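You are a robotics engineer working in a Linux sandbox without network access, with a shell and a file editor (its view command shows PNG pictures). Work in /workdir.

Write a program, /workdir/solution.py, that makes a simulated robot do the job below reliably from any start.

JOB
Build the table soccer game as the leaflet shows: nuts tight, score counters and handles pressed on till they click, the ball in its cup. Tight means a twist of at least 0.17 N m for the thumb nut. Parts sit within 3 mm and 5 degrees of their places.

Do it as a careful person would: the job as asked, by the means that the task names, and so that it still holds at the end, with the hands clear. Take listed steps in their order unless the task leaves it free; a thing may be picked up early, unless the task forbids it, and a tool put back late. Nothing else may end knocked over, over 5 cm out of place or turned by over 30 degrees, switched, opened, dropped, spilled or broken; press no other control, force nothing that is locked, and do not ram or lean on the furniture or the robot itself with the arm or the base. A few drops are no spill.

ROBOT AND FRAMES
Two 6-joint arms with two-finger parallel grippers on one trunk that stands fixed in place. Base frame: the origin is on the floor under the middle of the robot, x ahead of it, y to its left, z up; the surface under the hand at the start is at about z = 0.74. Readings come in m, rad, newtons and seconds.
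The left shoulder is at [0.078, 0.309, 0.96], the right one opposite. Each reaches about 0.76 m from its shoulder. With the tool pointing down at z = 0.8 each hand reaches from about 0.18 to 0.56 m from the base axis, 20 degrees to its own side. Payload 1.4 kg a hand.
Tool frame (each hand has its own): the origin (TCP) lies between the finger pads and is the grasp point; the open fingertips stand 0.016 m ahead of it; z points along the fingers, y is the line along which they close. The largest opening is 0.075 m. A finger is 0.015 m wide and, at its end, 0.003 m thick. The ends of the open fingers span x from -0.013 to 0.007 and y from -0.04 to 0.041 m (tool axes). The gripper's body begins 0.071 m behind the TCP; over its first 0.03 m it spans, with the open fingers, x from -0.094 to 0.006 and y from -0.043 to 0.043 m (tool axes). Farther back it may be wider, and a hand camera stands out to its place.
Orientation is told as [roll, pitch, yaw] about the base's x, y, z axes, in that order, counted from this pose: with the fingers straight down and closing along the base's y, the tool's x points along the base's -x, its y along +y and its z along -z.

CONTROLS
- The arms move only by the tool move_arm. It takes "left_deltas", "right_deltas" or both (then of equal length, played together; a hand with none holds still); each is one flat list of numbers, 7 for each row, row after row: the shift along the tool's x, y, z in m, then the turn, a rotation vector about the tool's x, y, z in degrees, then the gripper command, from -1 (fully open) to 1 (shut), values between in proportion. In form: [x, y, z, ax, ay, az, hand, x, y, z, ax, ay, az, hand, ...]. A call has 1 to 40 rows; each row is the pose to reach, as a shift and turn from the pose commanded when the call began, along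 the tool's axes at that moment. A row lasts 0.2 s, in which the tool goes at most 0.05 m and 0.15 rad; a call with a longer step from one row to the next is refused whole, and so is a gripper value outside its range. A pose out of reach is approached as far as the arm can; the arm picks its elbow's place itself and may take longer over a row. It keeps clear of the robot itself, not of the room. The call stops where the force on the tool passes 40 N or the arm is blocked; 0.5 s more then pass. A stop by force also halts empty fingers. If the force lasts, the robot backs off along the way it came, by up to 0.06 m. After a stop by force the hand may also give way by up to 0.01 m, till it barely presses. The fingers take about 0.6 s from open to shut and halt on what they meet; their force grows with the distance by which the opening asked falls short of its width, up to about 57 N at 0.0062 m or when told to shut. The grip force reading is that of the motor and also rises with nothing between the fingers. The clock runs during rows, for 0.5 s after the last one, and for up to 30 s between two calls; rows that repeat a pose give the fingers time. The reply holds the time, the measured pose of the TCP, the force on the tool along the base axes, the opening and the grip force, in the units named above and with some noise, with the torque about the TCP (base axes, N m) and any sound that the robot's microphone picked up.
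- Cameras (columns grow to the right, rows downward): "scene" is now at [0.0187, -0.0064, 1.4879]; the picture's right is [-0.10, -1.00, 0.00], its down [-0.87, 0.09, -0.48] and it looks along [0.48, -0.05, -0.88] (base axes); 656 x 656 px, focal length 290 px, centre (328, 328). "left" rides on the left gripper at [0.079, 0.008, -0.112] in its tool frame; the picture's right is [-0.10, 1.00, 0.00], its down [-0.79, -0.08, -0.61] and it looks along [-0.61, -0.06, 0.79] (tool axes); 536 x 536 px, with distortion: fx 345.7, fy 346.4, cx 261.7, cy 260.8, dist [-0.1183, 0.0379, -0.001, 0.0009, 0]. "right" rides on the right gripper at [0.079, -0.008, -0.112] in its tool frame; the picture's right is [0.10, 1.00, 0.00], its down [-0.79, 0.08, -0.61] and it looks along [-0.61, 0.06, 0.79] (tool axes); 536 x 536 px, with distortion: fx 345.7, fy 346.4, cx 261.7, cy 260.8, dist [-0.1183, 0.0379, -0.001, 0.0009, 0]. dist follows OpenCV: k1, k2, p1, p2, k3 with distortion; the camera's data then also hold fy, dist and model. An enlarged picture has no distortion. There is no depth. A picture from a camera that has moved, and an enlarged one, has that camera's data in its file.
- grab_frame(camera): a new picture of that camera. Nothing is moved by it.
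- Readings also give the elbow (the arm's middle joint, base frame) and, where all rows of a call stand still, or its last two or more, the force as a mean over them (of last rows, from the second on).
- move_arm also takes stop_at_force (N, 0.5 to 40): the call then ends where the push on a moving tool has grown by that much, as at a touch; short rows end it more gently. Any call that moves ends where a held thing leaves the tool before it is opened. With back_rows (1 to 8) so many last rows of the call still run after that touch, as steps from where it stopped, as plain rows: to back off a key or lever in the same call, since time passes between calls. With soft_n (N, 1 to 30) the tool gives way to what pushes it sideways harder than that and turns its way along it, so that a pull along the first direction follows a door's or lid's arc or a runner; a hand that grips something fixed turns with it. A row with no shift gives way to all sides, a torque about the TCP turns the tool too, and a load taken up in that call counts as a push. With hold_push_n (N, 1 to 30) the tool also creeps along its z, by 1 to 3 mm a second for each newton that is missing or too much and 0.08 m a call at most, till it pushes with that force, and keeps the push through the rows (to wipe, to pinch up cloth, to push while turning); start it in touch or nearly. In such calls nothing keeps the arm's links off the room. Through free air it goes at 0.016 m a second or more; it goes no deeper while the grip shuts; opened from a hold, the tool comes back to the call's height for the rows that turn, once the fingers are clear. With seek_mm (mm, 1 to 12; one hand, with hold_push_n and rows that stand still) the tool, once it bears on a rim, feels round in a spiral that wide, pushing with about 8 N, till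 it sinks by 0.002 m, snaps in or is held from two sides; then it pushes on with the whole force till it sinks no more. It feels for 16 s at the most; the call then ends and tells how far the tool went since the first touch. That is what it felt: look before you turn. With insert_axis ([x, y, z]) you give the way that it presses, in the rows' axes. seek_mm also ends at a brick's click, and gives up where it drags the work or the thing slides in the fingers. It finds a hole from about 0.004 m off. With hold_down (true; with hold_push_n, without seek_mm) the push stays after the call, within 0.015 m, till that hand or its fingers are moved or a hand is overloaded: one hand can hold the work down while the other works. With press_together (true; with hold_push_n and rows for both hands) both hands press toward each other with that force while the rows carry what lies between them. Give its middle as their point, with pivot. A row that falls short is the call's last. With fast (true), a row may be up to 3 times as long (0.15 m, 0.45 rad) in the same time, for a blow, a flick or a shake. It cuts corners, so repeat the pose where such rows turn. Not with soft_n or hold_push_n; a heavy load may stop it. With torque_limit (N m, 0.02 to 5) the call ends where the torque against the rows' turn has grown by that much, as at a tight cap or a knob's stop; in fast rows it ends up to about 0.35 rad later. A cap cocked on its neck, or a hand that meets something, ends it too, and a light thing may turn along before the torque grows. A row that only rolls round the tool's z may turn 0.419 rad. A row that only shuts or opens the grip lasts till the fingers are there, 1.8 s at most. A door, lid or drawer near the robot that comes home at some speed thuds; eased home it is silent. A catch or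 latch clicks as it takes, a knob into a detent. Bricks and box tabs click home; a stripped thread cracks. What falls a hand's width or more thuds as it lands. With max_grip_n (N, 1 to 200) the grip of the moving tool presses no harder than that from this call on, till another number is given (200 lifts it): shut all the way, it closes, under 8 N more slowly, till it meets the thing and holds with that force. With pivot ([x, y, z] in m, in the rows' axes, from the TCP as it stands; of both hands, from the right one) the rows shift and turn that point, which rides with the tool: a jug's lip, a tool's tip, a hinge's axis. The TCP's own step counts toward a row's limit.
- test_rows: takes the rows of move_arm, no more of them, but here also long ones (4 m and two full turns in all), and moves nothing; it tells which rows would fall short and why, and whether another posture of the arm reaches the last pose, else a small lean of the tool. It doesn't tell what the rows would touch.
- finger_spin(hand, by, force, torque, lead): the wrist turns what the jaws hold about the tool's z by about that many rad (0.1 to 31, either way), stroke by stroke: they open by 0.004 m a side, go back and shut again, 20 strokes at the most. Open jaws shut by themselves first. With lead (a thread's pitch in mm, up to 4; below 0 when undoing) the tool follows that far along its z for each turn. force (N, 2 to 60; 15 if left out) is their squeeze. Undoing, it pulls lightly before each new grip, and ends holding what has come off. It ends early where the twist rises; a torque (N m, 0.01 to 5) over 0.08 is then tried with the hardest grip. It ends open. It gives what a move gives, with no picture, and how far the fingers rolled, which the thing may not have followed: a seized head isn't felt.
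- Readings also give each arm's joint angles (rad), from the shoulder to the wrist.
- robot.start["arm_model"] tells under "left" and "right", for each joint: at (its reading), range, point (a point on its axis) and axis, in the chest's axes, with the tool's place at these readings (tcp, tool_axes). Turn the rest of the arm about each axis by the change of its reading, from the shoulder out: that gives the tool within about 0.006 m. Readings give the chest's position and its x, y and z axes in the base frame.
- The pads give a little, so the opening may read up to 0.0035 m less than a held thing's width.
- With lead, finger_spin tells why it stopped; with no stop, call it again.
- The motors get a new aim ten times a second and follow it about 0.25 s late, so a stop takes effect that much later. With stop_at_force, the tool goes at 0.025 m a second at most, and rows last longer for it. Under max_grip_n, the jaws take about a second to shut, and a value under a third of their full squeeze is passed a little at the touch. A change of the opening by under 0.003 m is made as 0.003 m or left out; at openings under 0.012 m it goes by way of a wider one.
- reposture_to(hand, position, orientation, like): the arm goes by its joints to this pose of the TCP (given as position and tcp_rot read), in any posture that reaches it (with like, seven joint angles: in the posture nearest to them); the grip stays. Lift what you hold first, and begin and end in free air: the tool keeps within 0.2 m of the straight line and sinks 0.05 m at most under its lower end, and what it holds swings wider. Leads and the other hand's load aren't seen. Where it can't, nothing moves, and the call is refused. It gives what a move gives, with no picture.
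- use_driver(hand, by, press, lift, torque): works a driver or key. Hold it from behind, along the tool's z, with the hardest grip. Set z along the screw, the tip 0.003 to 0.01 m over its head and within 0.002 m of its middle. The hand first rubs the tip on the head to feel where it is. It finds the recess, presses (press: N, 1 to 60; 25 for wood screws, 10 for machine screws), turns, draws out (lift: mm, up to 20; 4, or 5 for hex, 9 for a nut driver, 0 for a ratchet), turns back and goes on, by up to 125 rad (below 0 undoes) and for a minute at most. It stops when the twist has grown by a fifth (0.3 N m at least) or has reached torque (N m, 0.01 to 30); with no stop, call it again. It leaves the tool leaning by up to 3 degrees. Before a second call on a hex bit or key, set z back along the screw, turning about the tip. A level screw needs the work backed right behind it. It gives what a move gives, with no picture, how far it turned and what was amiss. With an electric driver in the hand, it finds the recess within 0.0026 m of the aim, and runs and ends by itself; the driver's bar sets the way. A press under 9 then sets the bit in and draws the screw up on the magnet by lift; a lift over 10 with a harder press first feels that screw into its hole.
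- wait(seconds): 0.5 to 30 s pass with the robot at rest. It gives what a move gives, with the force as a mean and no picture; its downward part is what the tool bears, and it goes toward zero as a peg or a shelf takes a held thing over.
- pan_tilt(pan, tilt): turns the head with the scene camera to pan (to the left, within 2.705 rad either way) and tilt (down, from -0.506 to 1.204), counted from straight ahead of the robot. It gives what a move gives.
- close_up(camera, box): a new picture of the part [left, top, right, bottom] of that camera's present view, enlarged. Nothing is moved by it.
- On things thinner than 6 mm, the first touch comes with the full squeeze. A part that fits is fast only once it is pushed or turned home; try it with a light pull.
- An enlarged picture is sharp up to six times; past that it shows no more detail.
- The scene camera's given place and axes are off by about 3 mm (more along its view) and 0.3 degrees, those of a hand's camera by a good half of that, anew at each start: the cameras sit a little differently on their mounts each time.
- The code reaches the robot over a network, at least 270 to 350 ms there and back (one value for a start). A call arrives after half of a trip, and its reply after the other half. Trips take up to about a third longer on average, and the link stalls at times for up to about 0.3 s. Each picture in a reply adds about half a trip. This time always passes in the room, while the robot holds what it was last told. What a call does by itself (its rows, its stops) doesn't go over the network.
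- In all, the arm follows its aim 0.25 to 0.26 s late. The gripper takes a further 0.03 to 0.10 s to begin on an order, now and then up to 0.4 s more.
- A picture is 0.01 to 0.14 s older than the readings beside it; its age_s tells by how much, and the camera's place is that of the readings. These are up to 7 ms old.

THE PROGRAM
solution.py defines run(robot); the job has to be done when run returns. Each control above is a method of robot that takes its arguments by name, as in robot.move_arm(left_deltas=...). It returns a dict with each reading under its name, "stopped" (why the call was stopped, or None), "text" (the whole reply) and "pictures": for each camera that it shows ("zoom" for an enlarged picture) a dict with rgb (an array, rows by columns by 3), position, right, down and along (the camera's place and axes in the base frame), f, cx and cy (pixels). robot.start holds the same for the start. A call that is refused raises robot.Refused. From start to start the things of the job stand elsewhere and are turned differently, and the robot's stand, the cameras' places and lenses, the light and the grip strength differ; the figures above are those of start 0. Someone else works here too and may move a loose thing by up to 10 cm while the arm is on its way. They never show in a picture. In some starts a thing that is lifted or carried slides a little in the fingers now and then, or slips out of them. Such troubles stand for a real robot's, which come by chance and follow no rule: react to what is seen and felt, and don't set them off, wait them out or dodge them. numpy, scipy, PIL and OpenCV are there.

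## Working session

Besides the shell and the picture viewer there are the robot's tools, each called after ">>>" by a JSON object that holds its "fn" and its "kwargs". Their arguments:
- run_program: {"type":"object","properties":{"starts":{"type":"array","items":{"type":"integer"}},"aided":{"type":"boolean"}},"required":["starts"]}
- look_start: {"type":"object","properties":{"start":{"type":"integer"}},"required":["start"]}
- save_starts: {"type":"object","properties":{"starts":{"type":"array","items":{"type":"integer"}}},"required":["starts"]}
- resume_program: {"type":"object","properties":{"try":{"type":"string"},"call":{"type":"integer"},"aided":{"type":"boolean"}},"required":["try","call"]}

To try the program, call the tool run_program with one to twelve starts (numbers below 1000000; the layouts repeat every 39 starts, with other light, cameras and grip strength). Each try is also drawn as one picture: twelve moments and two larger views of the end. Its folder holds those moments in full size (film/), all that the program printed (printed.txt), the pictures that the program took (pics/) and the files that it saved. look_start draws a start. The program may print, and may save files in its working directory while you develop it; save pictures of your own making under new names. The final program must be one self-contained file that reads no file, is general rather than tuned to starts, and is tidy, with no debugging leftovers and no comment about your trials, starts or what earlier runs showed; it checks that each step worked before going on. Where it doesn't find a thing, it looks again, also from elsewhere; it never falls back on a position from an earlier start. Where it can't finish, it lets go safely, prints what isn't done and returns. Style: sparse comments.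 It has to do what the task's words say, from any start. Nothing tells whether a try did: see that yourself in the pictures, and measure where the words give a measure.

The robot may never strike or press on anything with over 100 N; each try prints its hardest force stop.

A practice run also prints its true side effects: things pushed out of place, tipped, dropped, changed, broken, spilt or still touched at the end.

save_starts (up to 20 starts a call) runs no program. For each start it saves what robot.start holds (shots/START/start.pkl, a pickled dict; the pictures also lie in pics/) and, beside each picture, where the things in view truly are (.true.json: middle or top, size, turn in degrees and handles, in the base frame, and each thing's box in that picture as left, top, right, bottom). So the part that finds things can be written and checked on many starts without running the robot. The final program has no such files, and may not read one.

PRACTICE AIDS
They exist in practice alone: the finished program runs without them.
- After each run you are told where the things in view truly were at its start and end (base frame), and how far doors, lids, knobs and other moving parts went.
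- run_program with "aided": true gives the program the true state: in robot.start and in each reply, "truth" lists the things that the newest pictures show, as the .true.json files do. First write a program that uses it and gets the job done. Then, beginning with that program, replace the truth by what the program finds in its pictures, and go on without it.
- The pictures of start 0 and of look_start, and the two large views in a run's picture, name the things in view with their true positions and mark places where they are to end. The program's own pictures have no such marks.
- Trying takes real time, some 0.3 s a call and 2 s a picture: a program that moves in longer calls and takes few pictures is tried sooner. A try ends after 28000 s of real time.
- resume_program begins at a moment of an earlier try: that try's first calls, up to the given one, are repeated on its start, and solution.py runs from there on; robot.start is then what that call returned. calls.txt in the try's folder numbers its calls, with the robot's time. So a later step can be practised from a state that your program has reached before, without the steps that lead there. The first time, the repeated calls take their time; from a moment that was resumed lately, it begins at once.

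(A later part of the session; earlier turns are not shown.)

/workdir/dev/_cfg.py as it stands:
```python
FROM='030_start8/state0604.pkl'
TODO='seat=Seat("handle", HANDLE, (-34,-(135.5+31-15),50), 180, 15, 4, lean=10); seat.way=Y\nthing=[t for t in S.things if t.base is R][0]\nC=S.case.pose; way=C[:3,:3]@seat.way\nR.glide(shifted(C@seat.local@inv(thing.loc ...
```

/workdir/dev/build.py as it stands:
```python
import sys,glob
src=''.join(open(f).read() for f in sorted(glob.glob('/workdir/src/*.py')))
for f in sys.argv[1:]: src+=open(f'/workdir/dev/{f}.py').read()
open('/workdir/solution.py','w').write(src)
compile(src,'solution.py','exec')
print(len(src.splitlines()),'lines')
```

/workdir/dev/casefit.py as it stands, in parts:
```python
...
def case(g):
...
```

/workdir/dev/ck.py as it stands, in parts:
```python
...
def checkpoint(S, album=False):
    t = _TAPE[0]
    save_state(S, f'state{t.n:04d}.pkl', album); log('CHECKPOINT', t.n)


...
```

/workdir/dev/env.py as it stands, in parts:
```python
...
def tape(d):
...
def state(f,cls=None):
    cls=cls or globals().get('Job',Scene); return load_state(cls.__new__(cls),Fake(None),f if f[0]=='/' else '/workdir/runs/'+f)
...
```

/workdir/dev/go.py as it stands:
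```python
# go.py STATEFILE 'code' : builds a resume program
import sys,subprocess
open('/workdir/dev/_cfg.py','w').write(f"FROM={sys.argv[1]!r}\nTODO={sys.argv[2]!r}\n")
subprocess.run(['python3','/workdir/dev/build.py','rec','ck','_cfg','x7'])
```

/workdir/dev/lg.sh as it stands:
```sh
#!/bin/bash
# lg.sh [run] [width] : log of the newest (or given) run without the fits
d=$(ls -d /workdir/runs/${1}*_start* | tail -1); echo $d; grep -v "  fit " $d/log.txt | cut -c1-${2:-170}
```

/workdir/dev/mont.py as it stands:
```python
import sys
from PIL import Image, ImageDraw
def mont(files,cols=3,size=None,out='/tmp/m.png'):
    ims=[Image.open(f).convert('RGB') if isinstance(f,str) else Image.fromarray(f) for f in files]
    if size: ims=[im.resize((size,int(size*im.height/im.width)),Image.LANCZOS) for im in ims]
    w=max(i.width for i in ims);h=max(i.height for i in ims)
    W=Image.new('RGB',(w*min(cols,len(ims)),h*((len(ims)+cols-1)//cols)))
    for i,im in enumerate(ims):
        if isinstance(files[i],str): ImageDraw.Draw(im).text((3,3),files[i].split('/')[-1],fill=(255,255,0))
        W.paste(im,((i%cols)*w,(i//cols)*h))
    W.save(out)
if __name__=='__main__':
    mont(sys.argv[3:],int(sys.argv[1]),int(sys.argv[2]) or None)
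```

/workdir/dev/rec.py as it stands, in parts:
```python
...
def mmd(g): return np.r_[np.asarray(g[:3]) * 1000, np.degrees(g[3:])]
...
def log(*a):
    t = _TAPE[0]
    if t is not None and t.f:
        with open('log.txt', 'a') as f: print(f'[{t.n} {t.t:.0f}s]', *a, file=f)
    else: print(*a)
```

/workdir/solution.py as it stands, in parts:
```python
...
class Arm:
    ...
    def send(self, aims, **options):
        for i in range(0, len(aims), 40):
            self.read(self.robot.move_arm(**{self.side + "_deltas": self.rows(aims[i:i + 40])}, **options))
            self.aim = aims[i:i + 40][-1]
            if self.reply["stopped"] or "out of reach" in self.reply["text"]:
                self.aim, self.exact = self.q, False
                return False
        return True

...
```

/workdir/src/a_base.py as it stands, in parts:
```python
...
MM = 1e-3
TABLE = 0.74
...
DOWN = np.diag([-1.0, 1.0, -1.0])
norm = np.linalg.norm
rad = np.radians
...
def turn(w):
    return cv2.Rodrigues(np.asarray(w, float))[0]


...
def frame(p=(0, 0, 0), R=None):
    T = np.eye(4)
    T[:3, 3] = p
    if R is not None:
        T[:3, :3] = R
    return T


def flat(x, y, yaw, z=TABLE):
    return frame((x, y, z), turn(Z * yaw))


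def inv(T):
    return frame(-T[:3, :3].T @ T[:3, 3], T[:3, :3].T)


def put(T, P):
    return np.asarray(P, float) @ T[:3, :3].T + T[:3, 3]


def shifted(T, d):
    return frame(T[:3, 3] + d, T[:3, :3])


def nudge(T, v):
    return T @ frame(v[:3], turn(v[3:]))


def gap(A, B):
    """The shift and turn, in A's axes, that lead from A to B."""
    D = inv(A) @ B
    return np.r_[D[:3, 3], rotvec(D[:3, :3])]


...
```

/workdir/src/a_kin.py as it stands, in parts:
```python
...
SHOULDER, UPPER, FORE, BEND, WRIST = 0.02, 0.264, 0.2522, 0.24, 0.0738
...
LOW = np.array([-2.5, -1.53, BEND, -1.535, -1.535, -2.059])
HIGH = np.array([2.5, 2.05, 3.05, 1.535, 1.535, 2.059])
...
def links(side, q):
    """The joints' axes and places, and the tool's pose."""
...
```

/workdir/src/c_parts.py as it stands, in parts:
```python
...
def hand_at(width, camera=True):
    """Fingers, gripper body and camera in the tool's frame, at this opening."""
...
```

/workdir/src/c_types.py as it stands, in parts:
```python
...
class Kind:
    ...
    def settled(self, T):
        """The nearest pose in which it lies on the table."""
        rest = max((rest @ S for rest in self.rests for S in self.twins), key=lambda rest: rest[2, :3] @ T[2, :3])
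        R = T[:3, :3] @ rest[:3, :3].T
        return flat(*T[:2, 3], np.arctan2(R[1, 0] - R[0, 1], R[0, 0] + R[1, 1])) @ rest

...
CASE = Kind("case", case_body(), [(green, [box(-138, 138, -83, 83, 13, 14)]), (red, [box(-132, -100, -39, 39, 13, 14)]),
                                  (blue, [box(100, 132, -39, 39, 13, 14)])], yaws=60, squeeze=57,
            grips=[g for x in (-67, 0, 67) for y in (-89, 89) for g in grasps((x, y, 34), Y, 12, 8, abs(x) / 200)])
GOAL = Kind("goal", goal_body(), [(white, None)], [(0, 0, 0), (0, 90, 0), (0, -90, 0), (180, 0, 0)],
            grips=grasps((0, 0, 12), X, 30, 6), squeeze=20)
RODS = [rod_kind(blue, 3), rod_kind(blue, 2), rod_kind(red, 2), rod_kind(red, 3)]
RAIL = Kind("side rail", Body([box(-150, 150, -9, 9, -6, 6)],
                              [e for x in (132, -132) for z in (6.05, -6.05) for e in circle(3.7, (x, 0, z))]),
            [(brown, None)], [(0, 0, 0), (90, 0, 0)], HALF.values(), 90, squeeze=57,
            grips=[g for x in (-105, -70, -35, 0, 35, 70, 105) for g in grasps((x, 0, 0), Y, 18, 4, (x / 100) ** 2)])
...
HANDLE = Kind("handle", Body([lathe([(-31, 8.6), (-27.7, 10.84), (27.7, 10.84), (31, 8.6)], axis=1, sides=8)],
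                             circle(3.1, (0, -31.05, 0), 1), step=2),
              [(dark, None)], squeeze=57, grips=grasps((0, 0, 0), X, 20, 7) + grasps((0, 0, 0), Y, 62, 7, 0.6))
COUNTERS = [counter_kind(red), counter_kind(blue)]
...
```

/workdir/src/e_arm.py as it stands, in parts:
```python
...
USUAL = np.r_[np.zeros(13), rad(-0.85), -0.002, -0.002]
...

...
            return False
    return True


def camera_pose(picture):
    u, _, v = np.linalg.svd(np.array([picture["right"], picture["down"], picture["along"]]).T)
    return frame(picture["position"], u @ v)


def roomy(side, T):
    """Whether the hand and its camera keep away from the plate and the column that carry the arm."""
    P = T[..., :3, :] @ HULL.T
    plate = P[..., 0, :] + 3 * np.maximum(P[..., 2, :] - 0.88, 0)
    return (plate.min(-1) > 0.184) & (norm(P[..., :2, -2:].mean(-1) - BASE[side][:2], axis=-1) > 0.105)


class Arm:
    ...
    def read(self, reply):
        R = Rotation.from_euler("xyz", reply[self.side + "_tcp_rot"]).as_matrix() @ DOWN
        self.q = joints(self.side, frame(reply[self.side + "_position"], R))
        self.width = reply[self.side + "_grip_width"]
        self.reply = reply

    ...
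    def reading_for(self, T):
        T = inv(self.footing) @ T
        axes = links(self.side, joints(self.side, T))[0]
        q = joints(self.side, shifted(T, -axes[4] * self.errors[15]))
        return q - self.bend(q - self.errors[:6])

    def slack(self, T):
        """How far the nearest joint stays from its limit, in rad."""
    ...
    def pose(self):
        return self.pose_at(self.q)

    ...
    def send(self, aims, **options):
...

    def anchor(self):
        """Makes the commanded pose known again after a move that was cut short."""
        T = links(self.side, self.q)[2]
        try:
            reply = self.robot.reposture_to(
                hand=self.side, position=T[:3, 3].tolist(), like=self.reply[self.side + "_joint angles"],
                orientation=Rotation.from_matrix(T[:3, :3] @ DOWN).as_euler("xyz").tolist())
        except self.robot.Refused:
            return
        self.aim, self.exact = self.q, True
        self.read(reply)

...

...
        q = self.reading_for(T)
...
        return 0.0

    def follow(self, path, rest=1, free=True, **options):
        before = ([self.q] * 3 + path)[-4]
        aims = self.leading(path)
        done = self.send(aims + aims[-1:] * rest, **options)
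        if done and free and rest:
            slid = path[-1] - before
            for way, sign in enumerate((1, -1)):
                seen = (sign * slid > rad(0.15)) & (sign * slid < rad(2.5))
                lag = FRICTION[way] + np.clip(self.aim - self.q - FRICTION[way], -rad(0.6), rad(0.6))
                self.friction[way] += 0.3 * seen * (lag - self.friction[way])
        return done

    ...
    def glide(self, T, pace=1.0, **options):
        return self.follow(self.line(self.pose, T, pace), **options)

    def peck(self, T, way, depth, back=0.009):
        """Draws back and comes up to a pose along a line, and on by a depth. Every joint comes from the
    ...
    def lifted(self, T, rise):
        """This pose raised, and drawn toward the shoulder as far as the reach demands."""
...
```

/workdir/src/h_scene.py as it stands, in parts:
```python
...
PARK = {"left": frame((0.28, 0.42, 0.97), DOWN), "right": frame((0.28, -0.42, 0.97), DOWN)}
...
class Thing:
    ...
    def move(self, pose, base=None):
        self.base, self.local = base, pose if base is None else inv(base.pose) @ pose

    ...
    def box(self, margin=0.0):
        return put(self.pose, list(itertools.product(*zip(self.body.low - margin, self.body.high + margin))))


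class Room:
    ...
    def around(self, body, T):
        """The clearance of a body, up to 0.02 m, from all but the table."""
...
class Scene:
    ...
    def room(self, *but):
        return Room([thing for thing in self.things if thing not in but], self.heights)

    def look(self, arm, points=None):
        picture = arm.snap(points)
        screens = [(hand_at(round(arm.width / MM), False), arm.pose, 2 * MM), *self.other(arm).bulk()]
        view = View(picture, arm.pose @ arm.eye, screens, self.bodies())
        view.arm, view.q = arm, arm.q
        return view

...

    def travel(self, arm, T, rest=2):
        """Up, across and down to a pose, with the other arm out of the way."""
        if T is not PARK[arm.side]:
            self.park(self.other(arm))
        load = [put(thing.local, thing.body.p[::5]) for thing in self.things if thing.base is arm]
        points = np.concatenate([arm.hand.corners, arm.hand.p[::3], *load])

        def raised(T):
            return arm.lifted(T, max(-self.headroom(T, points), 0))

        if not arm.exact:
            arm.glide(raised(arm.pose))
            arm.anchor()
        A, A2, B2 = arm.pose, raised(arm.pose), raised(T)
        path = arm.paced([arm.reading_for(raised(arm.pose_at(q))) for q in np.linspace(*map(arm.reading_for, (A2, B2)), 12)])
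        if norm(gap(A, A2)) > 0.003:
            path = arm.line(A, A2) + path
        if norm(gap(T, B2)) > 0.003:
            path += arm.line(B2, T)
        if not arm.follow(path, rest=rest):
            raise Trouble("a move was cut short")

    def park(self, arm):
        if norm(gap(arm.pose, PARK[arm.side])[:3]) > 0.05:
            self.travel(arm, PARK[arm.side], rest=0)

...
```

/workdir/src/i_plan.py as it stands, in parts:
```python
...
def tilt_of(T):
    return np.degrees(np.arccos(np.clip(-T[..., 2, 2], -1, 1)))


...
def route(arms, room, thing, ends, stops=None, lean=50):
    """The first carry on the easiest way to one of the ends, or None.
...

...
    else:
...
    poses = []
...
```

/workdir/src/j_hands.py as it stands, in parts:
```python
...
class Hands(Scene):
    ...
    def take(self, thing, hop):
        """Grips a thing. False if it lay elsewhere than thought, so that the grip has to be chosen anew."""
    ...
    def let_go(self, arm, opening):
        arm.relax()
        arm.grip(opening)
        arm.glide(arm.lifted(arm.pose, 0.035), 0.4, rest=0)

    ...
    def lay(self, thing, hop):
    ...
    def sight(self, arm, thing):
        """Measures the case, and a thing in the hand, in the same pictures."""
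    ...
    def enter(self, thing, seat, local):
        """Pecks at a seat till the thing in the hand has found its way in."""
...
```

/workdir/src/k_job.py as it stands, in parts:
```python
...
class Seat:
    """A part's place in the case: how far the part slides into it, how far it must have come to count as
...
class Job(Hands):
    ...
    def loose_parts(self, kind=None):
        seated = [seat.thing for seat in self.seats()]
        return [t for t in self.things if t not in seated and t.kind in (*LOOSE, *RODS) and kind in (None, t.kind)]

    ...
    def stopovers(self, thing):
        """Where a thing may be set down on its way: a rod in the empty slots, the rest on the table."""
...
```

```bash
cd /workdir && python3 - <<'EOF'
p='src/e_arm.py'; s=open(p).read()
s=s.replace('''    def follow(self, path''','''    def strength(self, T, way):
        """The hardest push along a way whose commands stay within what the arm accepts."""
        q = self.reading_for(T)
        start, effort = links(self.side, q)[2], self.effort(q, way)
        lag = gap(start, links(self.side, q + effort)[2])
        for force in min(0.09 / norm(lag[:3]), 0.36 / norm(lag[3:]), 45) * np.array([1, 0.8, 0.6, 0.4]):
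            aim = q + effort * force
            if min((aim - LOW).min(), (HIGH - aim).min(), aim[2] - BEND - 0.1) > 0.02 and roomy(self.side, links(self.side, aim)[2]):
                return force
        return 0.0

    def follow(self, path''')
s=s.replace('''def camera_pose(picture):''','''def drive(aims, **options):
    """Plays joint commands on one or both arms. False if the move was cut short."""
    for i in range(0, len(next(iter(aims.values()))), 40):
        rows = {arm.side + "_deltas": arm.rows(path[i:i + 40]) for arm, path in aims.items()}
        reply = next(iter(aims)).robot.move_arm(**rows, **options)
        short = "out of reach" in reply["text"]
        for arm, path in aims.items():
            arm.read(reply)
            arm.aim = path[i:i + 40][-1]
            if reply["stopped"] or short:
                arm.aim, arm.exact = arm.q, False
        if reply["stopped"] or short:
            return False
    return True


def camera_pose(picture):''')
a=s.index('        for i in range(0, len(aims), 40):'); b=s.index('    def anchor')
s=s[:a]+'        return drive({self: aims}, **options)\n\n'+s[b:]
open(p,'w').write(s)
p='src/i_plan.py'; s=open(p).read()
s+='''def poke(arm, room, point, way):
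    """The pose in which shut fingers can push hardest on a face that looks against the way, and how hard."""
    tip, hand = box(-12, 2, -3, 3, 16, 16)[0] * MM, hand_at(0)
    if abs(way[2]) > 0.5:
        attitudes = [turn(Z * a) @ turn(Y * t) @ DOWN for a in rad(range(0, 360, 15)) for t in rad([-15, -7, 0, 7, 15])]
    else:
        attitudes = [turn(Z * swing) @ turn(np.cross(way, Z) * t) @ turn(Z * a) @ DOWN
                     for swing in rad([-15, 0, 15]) for t in rad([45, 55, 65, 75]) for a in rad(range(0, 360, 15))]
    poses = []
    for R in attitudes:
        corners = tip @ R.T
        depths = corners @ way
        contact = np.average(corners, 0, np.exp((depths - depths.max()) / 0.002))
        poses.append(frame(point - contact - way * (depths.max() - contact @ way), R))
    poses = np.array(poses)
    offers = [(arm.strength(T, way), T) for T in poses[(arm.slack(poses) > 0.08) & roomy(arm.side, poses)]
              if put(T, hand.corners)[:, 2].min() > TABLE + 0.02]
    for force, T in sorted(offers, key=lambda offer: -offer[0] - 5 * (offer[1][:3, 2] @ way)):
        back = shifted(T, -0.02 * way)
        if arm.slack(back) > 0.05 and min(room.around(hand, shifted(T, -0.004 * way)), room.around(hand, back)) > 0.0025:
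            return T, force
    return None, 0.0


'''
open(p,'w').write(s)
EOF
cd dev && cat > t.py <<'EOF'
from env import *
S=state('030_start8/state0604.pkl')
h=[t for t in S.things if t.base is S.right][0]; S.things.remove(h)
for t in S.things:
    if t.kind in (RAIL,GOAL) or t.kind in RODS: t.move(t.pose,S.case)
S.things=[t for t in S.things if t.base is S.case or t is S.case]
for cx,cy,yaw in ((.362,-.153,10),(.385,-.17,20),(.385,-.22,15),(.39,-.15,0),(.37,-.05,0)):
    C=flat(cx,cy,rad(yaw)); S.case.move(C); room=S.room(); print(cx,cy,yaw)
    for x,s in ((-100,1),(34,1),(-34,-1),(100,-1)):
        out=[]; t0=time.time()
        for arm,side in ((S.left,1),(S.right,-1)):
            p=(x,s*178,54) if s==side else (x,-s*98,65)
            T,F=poke(arm,room,put(C,np.array(p)*MM),-side*C[:3,1])
            out+=[arm.side,'press' if s==side else 'back',round(F),None if T is None else (round(tilt_of(T)),np.degrees(arm.reading_for(T)[3:]).round())]
        print('  ',x,*out,round(time.time()-t0,1))
EOF
OMP_NUM_THREADS=1 python3 t.py
```

```text
0.362 -0.153 10
   -100 left press 28 (55, array([-32., -48.,  78.])) right back 24 (45, array([  61.,   24., -105.])) 0.3
   34 left press 45 (75, array([-63., -60.,  55.])) right back 22 (45, array([47., 42., 10.])) 0.5
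   -34 left back 36 (75, array([-56., -59.,  56.])) right press 25 (55, array([  61.,   40., -101.])) 0.3
   100 left back 43 (75, array([-19., -69.,  55.])) right press 23 (45, array([ 65.,  40., -65.])) 0.3
0.385 -0.17 20
   -100 left press 0 None right back 21 (45, array([ 66.,  25., -87.])) 0.2
   34 left press 38 (75, array([-60., -62.,  58.])) right back 20 (45, array([68., 40., 12.])) 0.3
   -34 left back 28 (75, array([-69., -46.,  71.])) right press 21 (45, array([ 71.,  32., -83.])) 0.2
   100 left back 39 (75, array([-43., -60.,  75.])) right press 0 None 0.3
0.385 -0.22 15
   -100 left press 17 (45, array([-23., -30., 103.])) right back 20 (45, array([ 68.,  23., -93.])) 0.2
   34 left press 40 (75, array([-51., -61.,  63.])) right back 20 (45, array([70., 39., 20.])) 0.3
   -34 left back 28 (75, array([-72., -30.,  83.])) right press 16 (45, array([ 74.,  30., -75.])) 0.3
   100 left back 37 (75, array([-34., -59.,  80.])) right press 0 None 0.2
0.39 -0.15 0
   -100 left press 45 (75, array([-62., -66.,  56.])) right back 25 (45, array([43., 39., -7.])) 0.4
   34 left press 45 (75, array([-23., -70.,  45.])) right back 23 (45, array([36., 42., -7.])) 0.6
   -34 left back 45 (75, array([-53., -59.,  66.])) right press 30 (55, array([  65.,   38., -102.])) 0.4
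   100 left back 32 (75, array([ 38., -75.,  36.])) right press 28 (65, array([73., 60.,  5.])) 0.3
0.37 -0.05 0
   -100 left press 43 (65, array([ 39., -63., -10.])) right back 32 (45, array([ 17.,  42., -36.])) 0.3
   34 left press 44 (75, array([-36., -70.,  44.])) right back 27 (45, array([ 14.,  40., -28.])) 0.6
   -34 left back 45 (75, array([-38., -70.,  45.])) right press 45 (75, array([71., 64., 48.])) 0.4
   100 left back 37 (75, array([ -2., -73.,  35.])) right press 33 (75, array([32., 72., -3.])) 0.3
```

```bash
cd /workdir && python3 - <<'EOF'
p='src/j_hands.py'; s=open(p).read()
s=s.replace('''    def travel(''','''    def travel(''')
s+='''    def press(self, loads, limit):
        """Pushes ever harder with each arm along its way, up to a limit. True once something clicks."""
        starts, clicked = {arm: arm.pose for arm in loads}, False
        for force in np.linspace(0, limit, int(limit / 2) + 1)[1:]:
            closed = np.mean([(arm.pose - starts[arm])[:3, 3] @ way for arm, way in loads.items()])
            postures = {arm: arm.reading_for(shifted(starts[arm], way * closed)) for arm, way in loads.items()}
            done = drive({arm: list(np.linspace(arm.aim, q + arm.effort(q, loads[arm] * force), 4)[[1, 2, 3, 3]])
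                          for arm, q in postures.items()})
            text = next(iter(loads)).reply["text"]
            clicked = "click" in text
            log("  press", round(force, 1), [((arm.pose - starts[arm])[:3, 3] * 1000, arm.reply[arm.side + "_contact_force"]) for arm in loads], text[-80:] if clicked else "")
            if clicked or not done:
                break
        drive({arm: list(np.linspace(arm.aim, arm.q, 7)[1:]) for arm in loads})
        return clicked

'''
open(p,'w').write(s)
p='src/h_scene.py'; s=open(p).read()
s=s.replace('''    def travel(self, arm, T, rest=2):
        """Up, across and down to a pose, with the other arm out of the way."""
        if T is not PARK[arm.side]:
''','''    def travel(self, arm, T, rest=2, alone=True):
        """Up, across and down to a pose; if alone, with the other arm out of the way."""
        if alone:
''').replace("self.travel(arm, PARK[arm.side], rest=0)","self.travel(arm, PARK[arm.side], 0, False)")
open(p,'w').write(s)
EOF
cat > /tmp/code.py <<'EOF'
seat=Seat("handle", HANDLE, (-34,-(135.5+31-15),50), 180, 15, 4, lean=10); seat.way=Y
thing=[t for t in S.things if t.base is R][0]
C=S.case.pose; way=C[:3,:3]@seat.way
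R.glide(shifted(C@seat.local@inv(thing.local),way*.012),.15,free=False); log('slid',mmd(gap(C@seat.local,thing.pose)))
thing.move(thing.pose,S.case); S.let_go(R,.04)
S.rods[2].thing.move(shifted(S.rods[2].thing.pose,way*.012),S.case)
room=S.room()
P={R:poke(R,room,put(C,np.array([-34,-177,54])*MM),way),L:poke(L,room,put(C,np.array([-34,98,65])*MM),-way)}
for A,w in((L,-way),(R,way)):
    A.opening=0; T=P[A][0]; log(P[A][1]); S.travel(A,shifted(T,-w*.02),alone=False); S.look(A); A.peck(T,w,-.003); log(mmd(gap(T,A.pose))); S.look(A)
checkpoint(S)
log(S.press({R:way,L:-way},30))
for A,w in((L,-way),(R,way)): A.glide(shifted(A.pose,-w*.02)); S.look(A)
checkpoint(S)
EOF
python3 dev/go.py 030_start8/state0604.pkl "$(cat /tmp/code.py)"
```

```text
1953 lines
```

>>> {"fn": "resume_program", "kwargs": {"try": "030_start8", "call": 604}}

```text
start 8: the program ran to its end; ended at 1281 s after 32 calls; force stops 0; side effects: none; picture: runs/034_start8/film.png
truly, at the start (base frame, m): soccer game case middle [0.468, -0.149, 0.781], turned -88.0 degrees; red defense rod middle [0.456, 0.432, 0.776], turned -137.0 degrees; blue attack rod middle [0.484, 0.347, 0.776], turned -137.0 degrees; red attack rod middle [0.442, 0.475, 0.776], turned -137.0 degrees; blue defense rod middle [0.47, 0.39, 0.776], turned -137.0 degrees; goal middle [0.253, -0.159, 0.76], turned 83.0 degrees; side rail middle [0.435, 0.175, 0.746], turned -106.0 degrees; goal middle [0.528, -0.34, 0.76], turned 35.0 degrees; side rail middle [0.45, -0.435, 0.746], turned 83.0 degrees; small ball middle [0.34, -0.353, 0.751], turned -102.0 degrees; rod handle middle [0.285, 0.057, 0.75], turned -159.0 degrees; thumb nut middle [0.559, 0.001, 0.746], turned -71.0 degrees; rod handle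 middle [0.34, 0.075, 0.75], turned 0.0 degrees; thumb nut middle [0.344, -0.001, 0.746], turned -173.0 degrees; rod handle middle [0.404, 0.043, 0.75], turned -163.0 degrees; thumb nut middle [0.243, 0.141, 0.746], turned 106.0 degrees
truly, at the end (base frame, m): soccer game case middle [0.358, -0.153, 0.781], turned -80.0 degrees; red defense rod middle [0.259, -0.155, 0.785], turned -170.0 degrees; blue attack rod middle [0.326, -0.161, 0.785], turned 11.0 degrees; red attack rod middle [0.391, -0.134, 0.785], turned -170.0 degrees; blue defense rod middle [0.458, -0.138, 0.785], turned -170.0 degrees; goal middle [0.203, -0.181, 0.779], turned 100.0 degrees; side rail middle [0.374, -0.24, 0.804], turned 100.0 degrees; goal middle [0.51, -0.125, 0.774], turned -79.0 degrees; side rail middle [0.343, -0.064, 0.804], turned 100.0 degrees; small ball middle [0.34, -0.353, 0.751], turned -102.0 degrees; rod handle middle [0.351, -0.297, 0.794], turned 11.0 degrees; thumb nut middle [0.559, 0.001, 0.746], turned -71.0 degrees; rod handle middle [0.34, 0.075, 0.75], turned 0.0 degrees; thumb nut middle [0.505, -0.217, 0.816], turned 6.0 degrees; rod handle middle [0.404, 0.043, 0.75], turned -163.0 degrees; thumb nut middle [0.243, 0.141, 0.746], turned 106.0 degrees
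```

```bash
cd /workdir && dev/lg.sh '' 230
```

```text
/workdir/runs/034_start8
[605 1227s] slid [-1.33 -9.94  1.14  0.09  0.17  0.14]
[608 1232s] 31.635997357075247
[611 1241s] [-0.91  4.54 -7.01 -0.33 -0.02 -0.46]
[612 1241s] 24.75654979136624
[615 1251s] [-2.3   4.17 -6.08 -0.01 -0.28 -0.04]
[616 1251s] CHECKPOINT 616
[617 1253s]   press 2.0 [(array([-1.33,  1.61,  1.5 ]), [0.4, -0.5, 0.3]), (array([-0.16, -0.98,  1.81]), [-0.2, 1.0, 1.3])] 
[618 1255s]   press 4.0 [(array([-6.03,  8.52,  1.58]), [0.2, -1.5, -0.4]), (array([ 2.29, -3.58,  4.5 ]), [0.2, 1.4, -0.5])] 
[619 1256s]   press 6.0 [(array([-5.94, 10.16, -0.01]), [-0.1, -5.8, 0.7]), (array([ 3.61, -8.99,  6.97]), [-0.9, 3.8, 2.0])] 
[620 1258s]   press 8.0 [(array([-5.72, 11.34,  0.36]), [0.6, -9.1, -0.1]), (array([  4.26, -11.09,   8.86]), [-2.8, 8.6, 1.7])] 
[621 1260s]   press 10.0 [(array([-6.19, 12.77,  0.6 ]), [0.9, -11.8, -0.6]), (array([  4.46, -11.4 ,   9.06]), [-2.4, 12.2, 2.5])] 
[622 1261s]   press 12.0 [(array([-6.12, 13.29,  0.75]), [2.4, -12.8, 0.8]), (array([  4.35, -11.8 ,   9.56]), [-2.2, 14.0, 2.2])] 
[623 1263s]   press 14.0 [(array([-5.69, 13.79,  0.36]), [1.0, -13.3, -0.1]), (array([  4.34, -11.9 ,   9.76]), [-2.4, 16.9, 2.6])] 
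[624 1264s]   press 16.0 [(array([-5.59, 14.3 ,  0.68]), [1.6, -16.8, -0.7]), (array([  4.34, -12.2 ,   9.96]), [-2.9, 19.5, 2.2])] 
[625 1266s]   press 18.0 [(array([-5.68, 14.7 ,  0.67]), [2.2, -18.0, 0.0]), (array([  4.34, -12.4 ,  10.06]), [-3.2, 21.4, 2.6])] 
[626 1268s]   press 20.0 [(array([-6.07, 15.3 ,  0.9 ]), [3.3, -19.8, -0.5]), (array([  4.33, -12.7 ,  10.35]), [-4.0, 23.5, 2.1])] 
[627 1269s]   press 22.0 [(array([-6.26, 15.71,  1.  ]), [2.7, -20.4, 0.5]), (array([  4.23, -12.9 ,  10.55]), [-4.1, 25.6, 2.5])] 
[628 1271s]   press 24.0 [(array([-6.06, 15.81,  0.91]), [4.0, -24.8, -0.3]), (array([  4.12, -13.1 ,  10.55]), [-4.2, 27.9, 2.6])] 
[629 1272s] heard snap
[629 1272s]   press 26.0 [(array([-6.99, 16.93,  1.08]), [3.2, -26.2, 0.4]), (array([  3.92, -13.4 ,  10.74]), [-5.1, 29.7, 3.9])] 
[630 1274s]   press 28.0 [(array([-7.09, 17.44,  1.08]), [4.3, -28.8, -0.3]), (array([  4.11, -13.8 ,  11.24]), [-5.5, 32.6, 3.6])] 
[631 1276s]   press 30.0 [(array([-6.77, 17.53,  1.17]), [3.9, -30.1, -0.3]), (array([  4.  , -14.  ,  11.53]), [-5.3, 34.7, 2.6])] 
[632 1278s] False
[636 1281s] CHECKPOINT 636
```

```bash
cd /workdir/dev
cat > t.py <<'EOF'
from env import *
S=state('034_start8/state0616.pkl'); T=tape('/workdir/runs/034_start8')
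cmd={a.side:links(a.side,a.aim)[2] for a in S.arms}
for n,k,r in T:
    if 'left_deltas' in k and 'right_deltas' in k:
        out=[]
        for a in S.arms:
            d=np.reshape(k[a.side+'_deltas'],(-1,7))[-1]; cmd[a.side]=nudge(cmd[a.side],np.r_[d[:3],rad(d[3:6])])
            a.read(r); g=gap(links(a.side,a.q)[2],cmd[a.side]); out+=[norm(g[:3])*1000,norm(g[3:])*1000]
        print(np.round(out),r.get('heard'),end='; ')
P=sorted(glob.glob('/workdir/runs/034_start8/pics/*zoom.png')); print(len(P))
mont([np.array(Image.open(p).convert('RGB')) for p in P[-6:]],3,400)
EOF
OMP_NUM_THREADS=1 python3 t.py
```

```text
[ 3.  8.  5. 13.] None; [ 4. 10.  5. 17.] None; [ 7. 17. 15. 54.] None; [12. 26. 24. 82.] None; [ 17.  43.  31. 111.] None; [ 22.  60.  38. 144.] None; [ 27.  75.  45. 170.] None; [ 32.  93.  51. 198.] None; [ 36. 110.  58. 226.] None; [ 41. 127.  64. 254.] None; [ 46. 144.  70. 282.] None; [ 51. 160.  76. 310.] None; [ 56. 177.  81. 332.] snap; [ 61. 193.  87. 359.] None; [ 66. 209.  94. 384.] None; [ 3. 10.  8. 27.] None; 7
```

View /tmp/m.png

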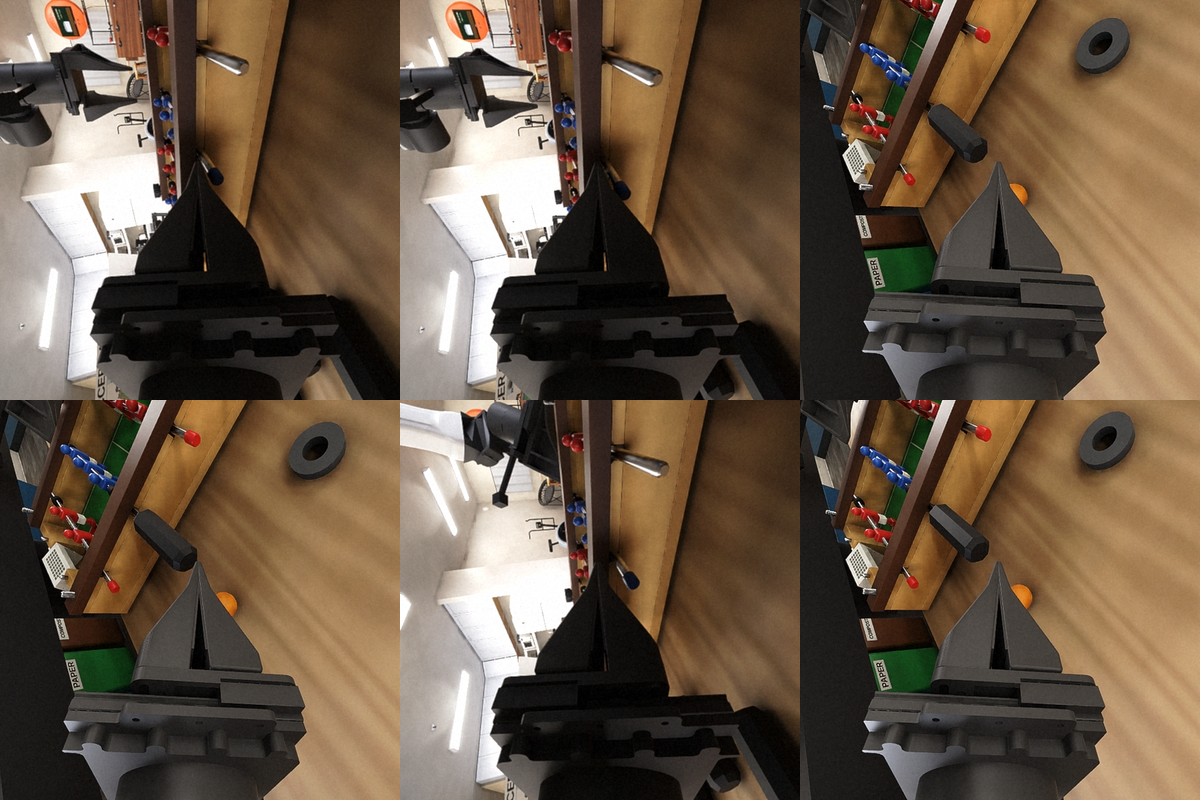

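```bash
cd /workdir && sed -i 's/min(0.09 \/ norm(lag\[:3\]), 0.36 \/ norm(lag\[3:\]), 45) \* np.array(\[1, 0.8, 0.6, 0.4\])/min(0.096 \/ norm(lag[:3]), 0.38 \/ norm(lag[3:]), 40) * np.array([1, 0.85, 0.7, 0.5])/' src/e_arm.py && sed -i 's/for swing in rad(\[-15, 0, 15\]) for t in rad(\[45, 55, 65, 75\])/for swing in rad([-25, -12, 0, 12, 25]) for t in rad([42, 50, 58, 66, 75])/' src/i_plan.py && cd dev && cat > t.py <<'EOF'
from env import *
S=state('030_start8/state0604.pkl')
h=[t for t in S.things if t.base is S.right][0]; S.things.remove(h)
S.things=[t for t in S.things if t.base is S.case or t is S.case]
for a in S.arms: a.errors=USUAL
S.heights*=0
for cx in (.35,.39):
  for cy,yaw in ((0,0),(-.05,0),(-.05,-10),(-.1,0),(-.1,-10),(-.1,-20),(-.16,0),(-.16,-12),(-.16,-25),(-.22,-15),(-.22,-30)):
    C=flat(cx,cy,rad(yaw)); S.case.move(C); room=S.room(); out=[]
    for x,s in ((-100,1),(34,1),(-34,-1),(100,-1)):
        for arm,side in ((S.left,1),(S.right,-1)):
            p=(x,s*178,54) if s==side else (x,-s*98,65)
            T,F=poke(arm,room,put(C,np.array(p)*MM),-side*C[:3,1])
            out+=[('%s%d'%(arm.side[0].upper() if s==side else arm.side[0],F))]
    print(cx,cy,yaw,*out)
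EOF
OMP_NUM_THREADS=1 python3 t.py
```

```text
0.35 0 0 L40 r31 L40 r29 l40 R40 l40 R39
0.35 -0.05 0 L40 r31 L40 r30 l40 R40 l40 R38
0.35 -0.05 -10 L40 r30 L39 r31 l40 R40 l33 R40
0.35 -0.1 0 L40 r28 L40 r29 l40 R40 l40 R38
0.35 -0.1 -10 L40 r31 L39 r31 l40 R40 l32 R40
0.35 -0.1 -20 L40 r26 L32 r31 l40 R33 l26 R40
0.35 -0.16 0 L40 r25 L40 r27 l40 R30 l39 R34
0.35 -0.16 -12 L40 r0 L37 r29 l40 R31 l29 R40
0.35 -0.16 -25 L40 r0 L27 r31 l37 R28 l22 R40
0.35 -0.22 -15 L40 r25 L33 r27 l40 R28 l24 R35
0.35 -0.22 -30 L36 r0 L22 r29 l29 R0 l17 R40
0.39 0 0 L40 r31 L40 r27 l40 R40 l35 R34
0.39 -0.05 0 L40 r31 L40 r27 l40 R40 l35 R33
0.39 -0.05 -10 L40 r31 L34 r30 l40 R40 l29 R40
0.39 -0.1 0 L40 r29 L40 r27 l40 R40 l34 R30
0.39 -0.1 -10 L40 r32 L34 r30 l40 R40 l28 R38
0.39 -0.1 -20 L40 r30 L29 r30 l37 R40 l23 R40
0.39 -0.16 0 L40 r28 L40 r25 l40 R32 l33 R31
0.39 -0.16 -12 L40 r29 L32 r29 l40 R40 l25 R38
0.39 -0.16 -25 L38 r32 L23 r31 l31 R32 l19 R40
0.39 -0.22 -15 L40 r26 L28 r27 l35 R30 l21 R33
0.39 -0.22 -30 L32 r29 L20 r30 l25 R32 l12 R40
```

```bash
cd /workdir && sed -i 's/clicked = "click" in text/clicked = "snap" in text or "click" in text/' src/j_hands.py && cat > /tmp/code.py <<'EOF'
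S.park(L)
kind=COUNTERS[0]
seat=Seat("counter", kind, (144,0,54), 0, 8, 3.5, lean=25)
for _ in range(8):
    thing=S.loose_parts(kind)[0]
    ends = CASE.settled(S.case.pose) @ seat.local @ np.array(kind.twins)
    hop=route(S.arms,S.room(thing),thing,(ends,np.zeros(len(ends))),S.stopovers(thing)[1],seat.lean)
    log('width',hop.width,hop.openings,hop.pose[2,:3])
    if S.take(thing,hop):
        if hop.stop<0: break
        S.lay(thing,hop); checkpoint(S)
A=hop.arm
local = min((seat.local @ Q for Q in kind.twins), key=lambda local: norm(gap(S.case.pose @ local, hop.pose)))
S.travel(A, A.lifted(S.case.pose @ local @ inv(thing.local), seat.depth + 0.012))
checkpoint(S)
S.enter(thing,seat,local)
checkpoint(S)
log(A.strength(A.pose,-Z))
log(S.press({A:-Z},30))
S.sight(A,thing); log(mmd(gap(S.case.pose@local,thing.pose)))
thing.move(thing.pose,S.case); S.let_go(A,.03); S.look(A)
checkpoint(S)
EOF
python3 dev/go.py 034_start8/state0636.pkl "$(cat /tmp/code.py)"
```

```text
1953 lines
```

>>> {"fn": "resume_program", "kwargs": {"try": "034_start8", "call": 636}}

```text
start 8: the program ran to its end; ended at 1382 s after 48 calls; force stops 1, the hardest at 40 N; side effects: none; picture: runs/035_start8/film.png
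truly, at the start (base frame, m): soccer game case middle [0.468, -0.149, 0.781], turned -88.0 degrees; red defense rod middle [0.456, 0.432, 0.776], turned -137.0 degrees; blue attack rod middle [0.484, 0.347, 0.776], turned -137.0 degrees; red attack rod middle [0.442, 0.475, 0.776], turned -137.0 degrees; blue defense rod middle [0.47, 0.39, 0.776], turned -137.0 degrees; goal middle [0.253, -0.159, 0.76], turned 83.0 degrees; side rail middle [0.435, 0.175, 0.746], turned -106.0 degrees; goal middle [0.528, -0.34, 0.76], turned 35.0 degrees; side rail middle [0.45, -0.435, 0.746], turned 83.0 degrees; small ball middle [0.34, -0.353, 0.751], turned -102.0 degrees; rod handle middle [0.285, 0.057, 0.75], turned -159.0 degrees; thumb nut middle [0.559, 0.001, 0.746], turned -71.0 degrees; rod handle middle [0.34, 0.075, 0.75], turned 0.0 degrees; thumb nut middle [0.344, -0.001, 0.746], turned -173.0 degrees; rod handle middle [0.404, 0.043, 0.75], turned -163.0 degrees; thumb nut middle [0.243, 0.141, 0.746], turned 106.0 degrees
truly, at the end (base frame, m): soccer game case middle [0.358, -0.153, 0.781], turned -80.0 degrees; red defense rod middle [0.259, -0.155, 0.785], turned 10.0 degrees; blue attack rod middle [0.326, -0.161, 0.785], turned -169.0 degrees; red attack rod middle [0.392, -0.134, 0.785], turned -170.0 degrees; blue defense rod middle [0.458, -0.138, 0.785], turned 10.0 degrees; goal middle [0.203, -0.181, 0.779], turned 100.0 degrees; side rail middle [0.375, -0.24, 0.804], turned 100.0 degrees; goal middle [0.511, -0.125, 0.774], turned -79.0 degrees; side rail middle [0.344, -0.064, 0.804], turned 100.0 degrees; small ball middle [0.34, -0.353, 0.751], turned -102.0 degrees; rod handle middle [0.352, -0.297, 0.794], turned 10.0 degrees;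 thumb nut middle [0.559, 0.001, 0.746], turned -71.0 degrees; rod handle middle [0.34, 0.075, 0.75], turned 0.0 degrees; thumb nut middle [0.505, -0.217, 0.816], turned 6.0 degrees; rod handle middle [0.404, 0.043, 0.75], turned -163.0 degrees; thumb nut middle [0.243, 0.141, 0.746], turned 106.0 degrees
```

```bash
cd /workdir && dev/lg.sh '' 200
```

```text
/workdir/runs/035_start8
[637 1287s] route red score counter 2 hops 10.3 left 6 checks [265.  60.] tilts 38.0 25.0
[637 1287s] width 0.0708 [0.075, 0.075] [-0.45  0.    0.89]
[643 1305s]   hover [-1.08 -0.59  1.81  0.76 -0.48  0.04]
[644 1308s]   at grasp [-2.11 -5.34  0.89  1.7  -0.27 -0.79]
[646 1310s]   width 71.2 70.8 [-2.06 -4.76  0.84  1.61 -0.6  -0.73]
[649 1320s]   laid [ 0.18 -0.85  3.1   0.17 -0.42 -0.07]
[652 1324s] CHECKPOINT 652
[652 1324s] route red score counter 1 hops 2.0 right 2 checks [ 505.09 -128.42] tilts 0.0 0.0
[652 1324s] width 0.013800000000000002 [0.03, 0.03] [0. 0. 1.]
[658 1338s]   hover [ 0.15 -0.3  -2.16 -0.21 -0.26 -0.08]
[659 1342s]   at grasp [ 0.19 -0.11 -2.36 -0.13 -0.47 -0.02]
[661 1343s]   width 13.0 13.8 [ 0.86 -0.77 -1.96 -0.14 -0.36  0.04]
[662 1352s] CHECKPOINT 662
[667 1356s]   peck 0 sunk -6.6 track [-0.45 -0.95  7.26] off [-0.6  -4.06 14.64 -0.13 -1.01 -0.03]
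[670 1362s]   peck 1 sunk 5.6 track [-0.17  0.77 -5.7 ] off [0.17 0.42 2.36 0.21 0.64 0.24]
[670 1362s] CHECKPOINT 670
[670 1362s] 24.358163160720185
[671 1364s]   press 2.0 [(array([ 0.59, -0.92, -0.24]), [1.9, 0.9, 2.1])] 
[672 1366s]   press 4.0 [(array([ 0.5 , -1.82, -0.83]), [-0.2, 1.1, 4.4])] 
[673 1368s]   press 6.0 [(array([ 0.4 , -1.82, -1.24]), [0.5, -0.8, 5.4])] 
[674 1369s]   press 8.0 [(array([ 0.19, -1.12, -1.57]), [0.2, 0.4, 7.8])] 
[675 1371s]   press 10.0 [(array([-0.5 , -1.9 , -1.94]), [-2.8, 0.1, 8.2])] 
[676 1372s]   press 12.0 [(array([-0.1 , -2.01, -2.25]), [-3.2, -0.4, 11.5])] 
[677 1374s] STOPPED move_arm stopped in row 3 (right hand): the force on the tool passed its limit at 40 N (the readings are from after the stop); the commanded pose is now the measured one
[677 1374s]   press 14.0 [(array([ 1.28, -1.33,  0.29]), [1.2, 1.3, 0.0])] 
[678 1376s] False
[680 1376s] [-0.04  0.24  1.92  0.16  0.02  0.5 ]
[684 1381s] CHECKPOINT 684
```

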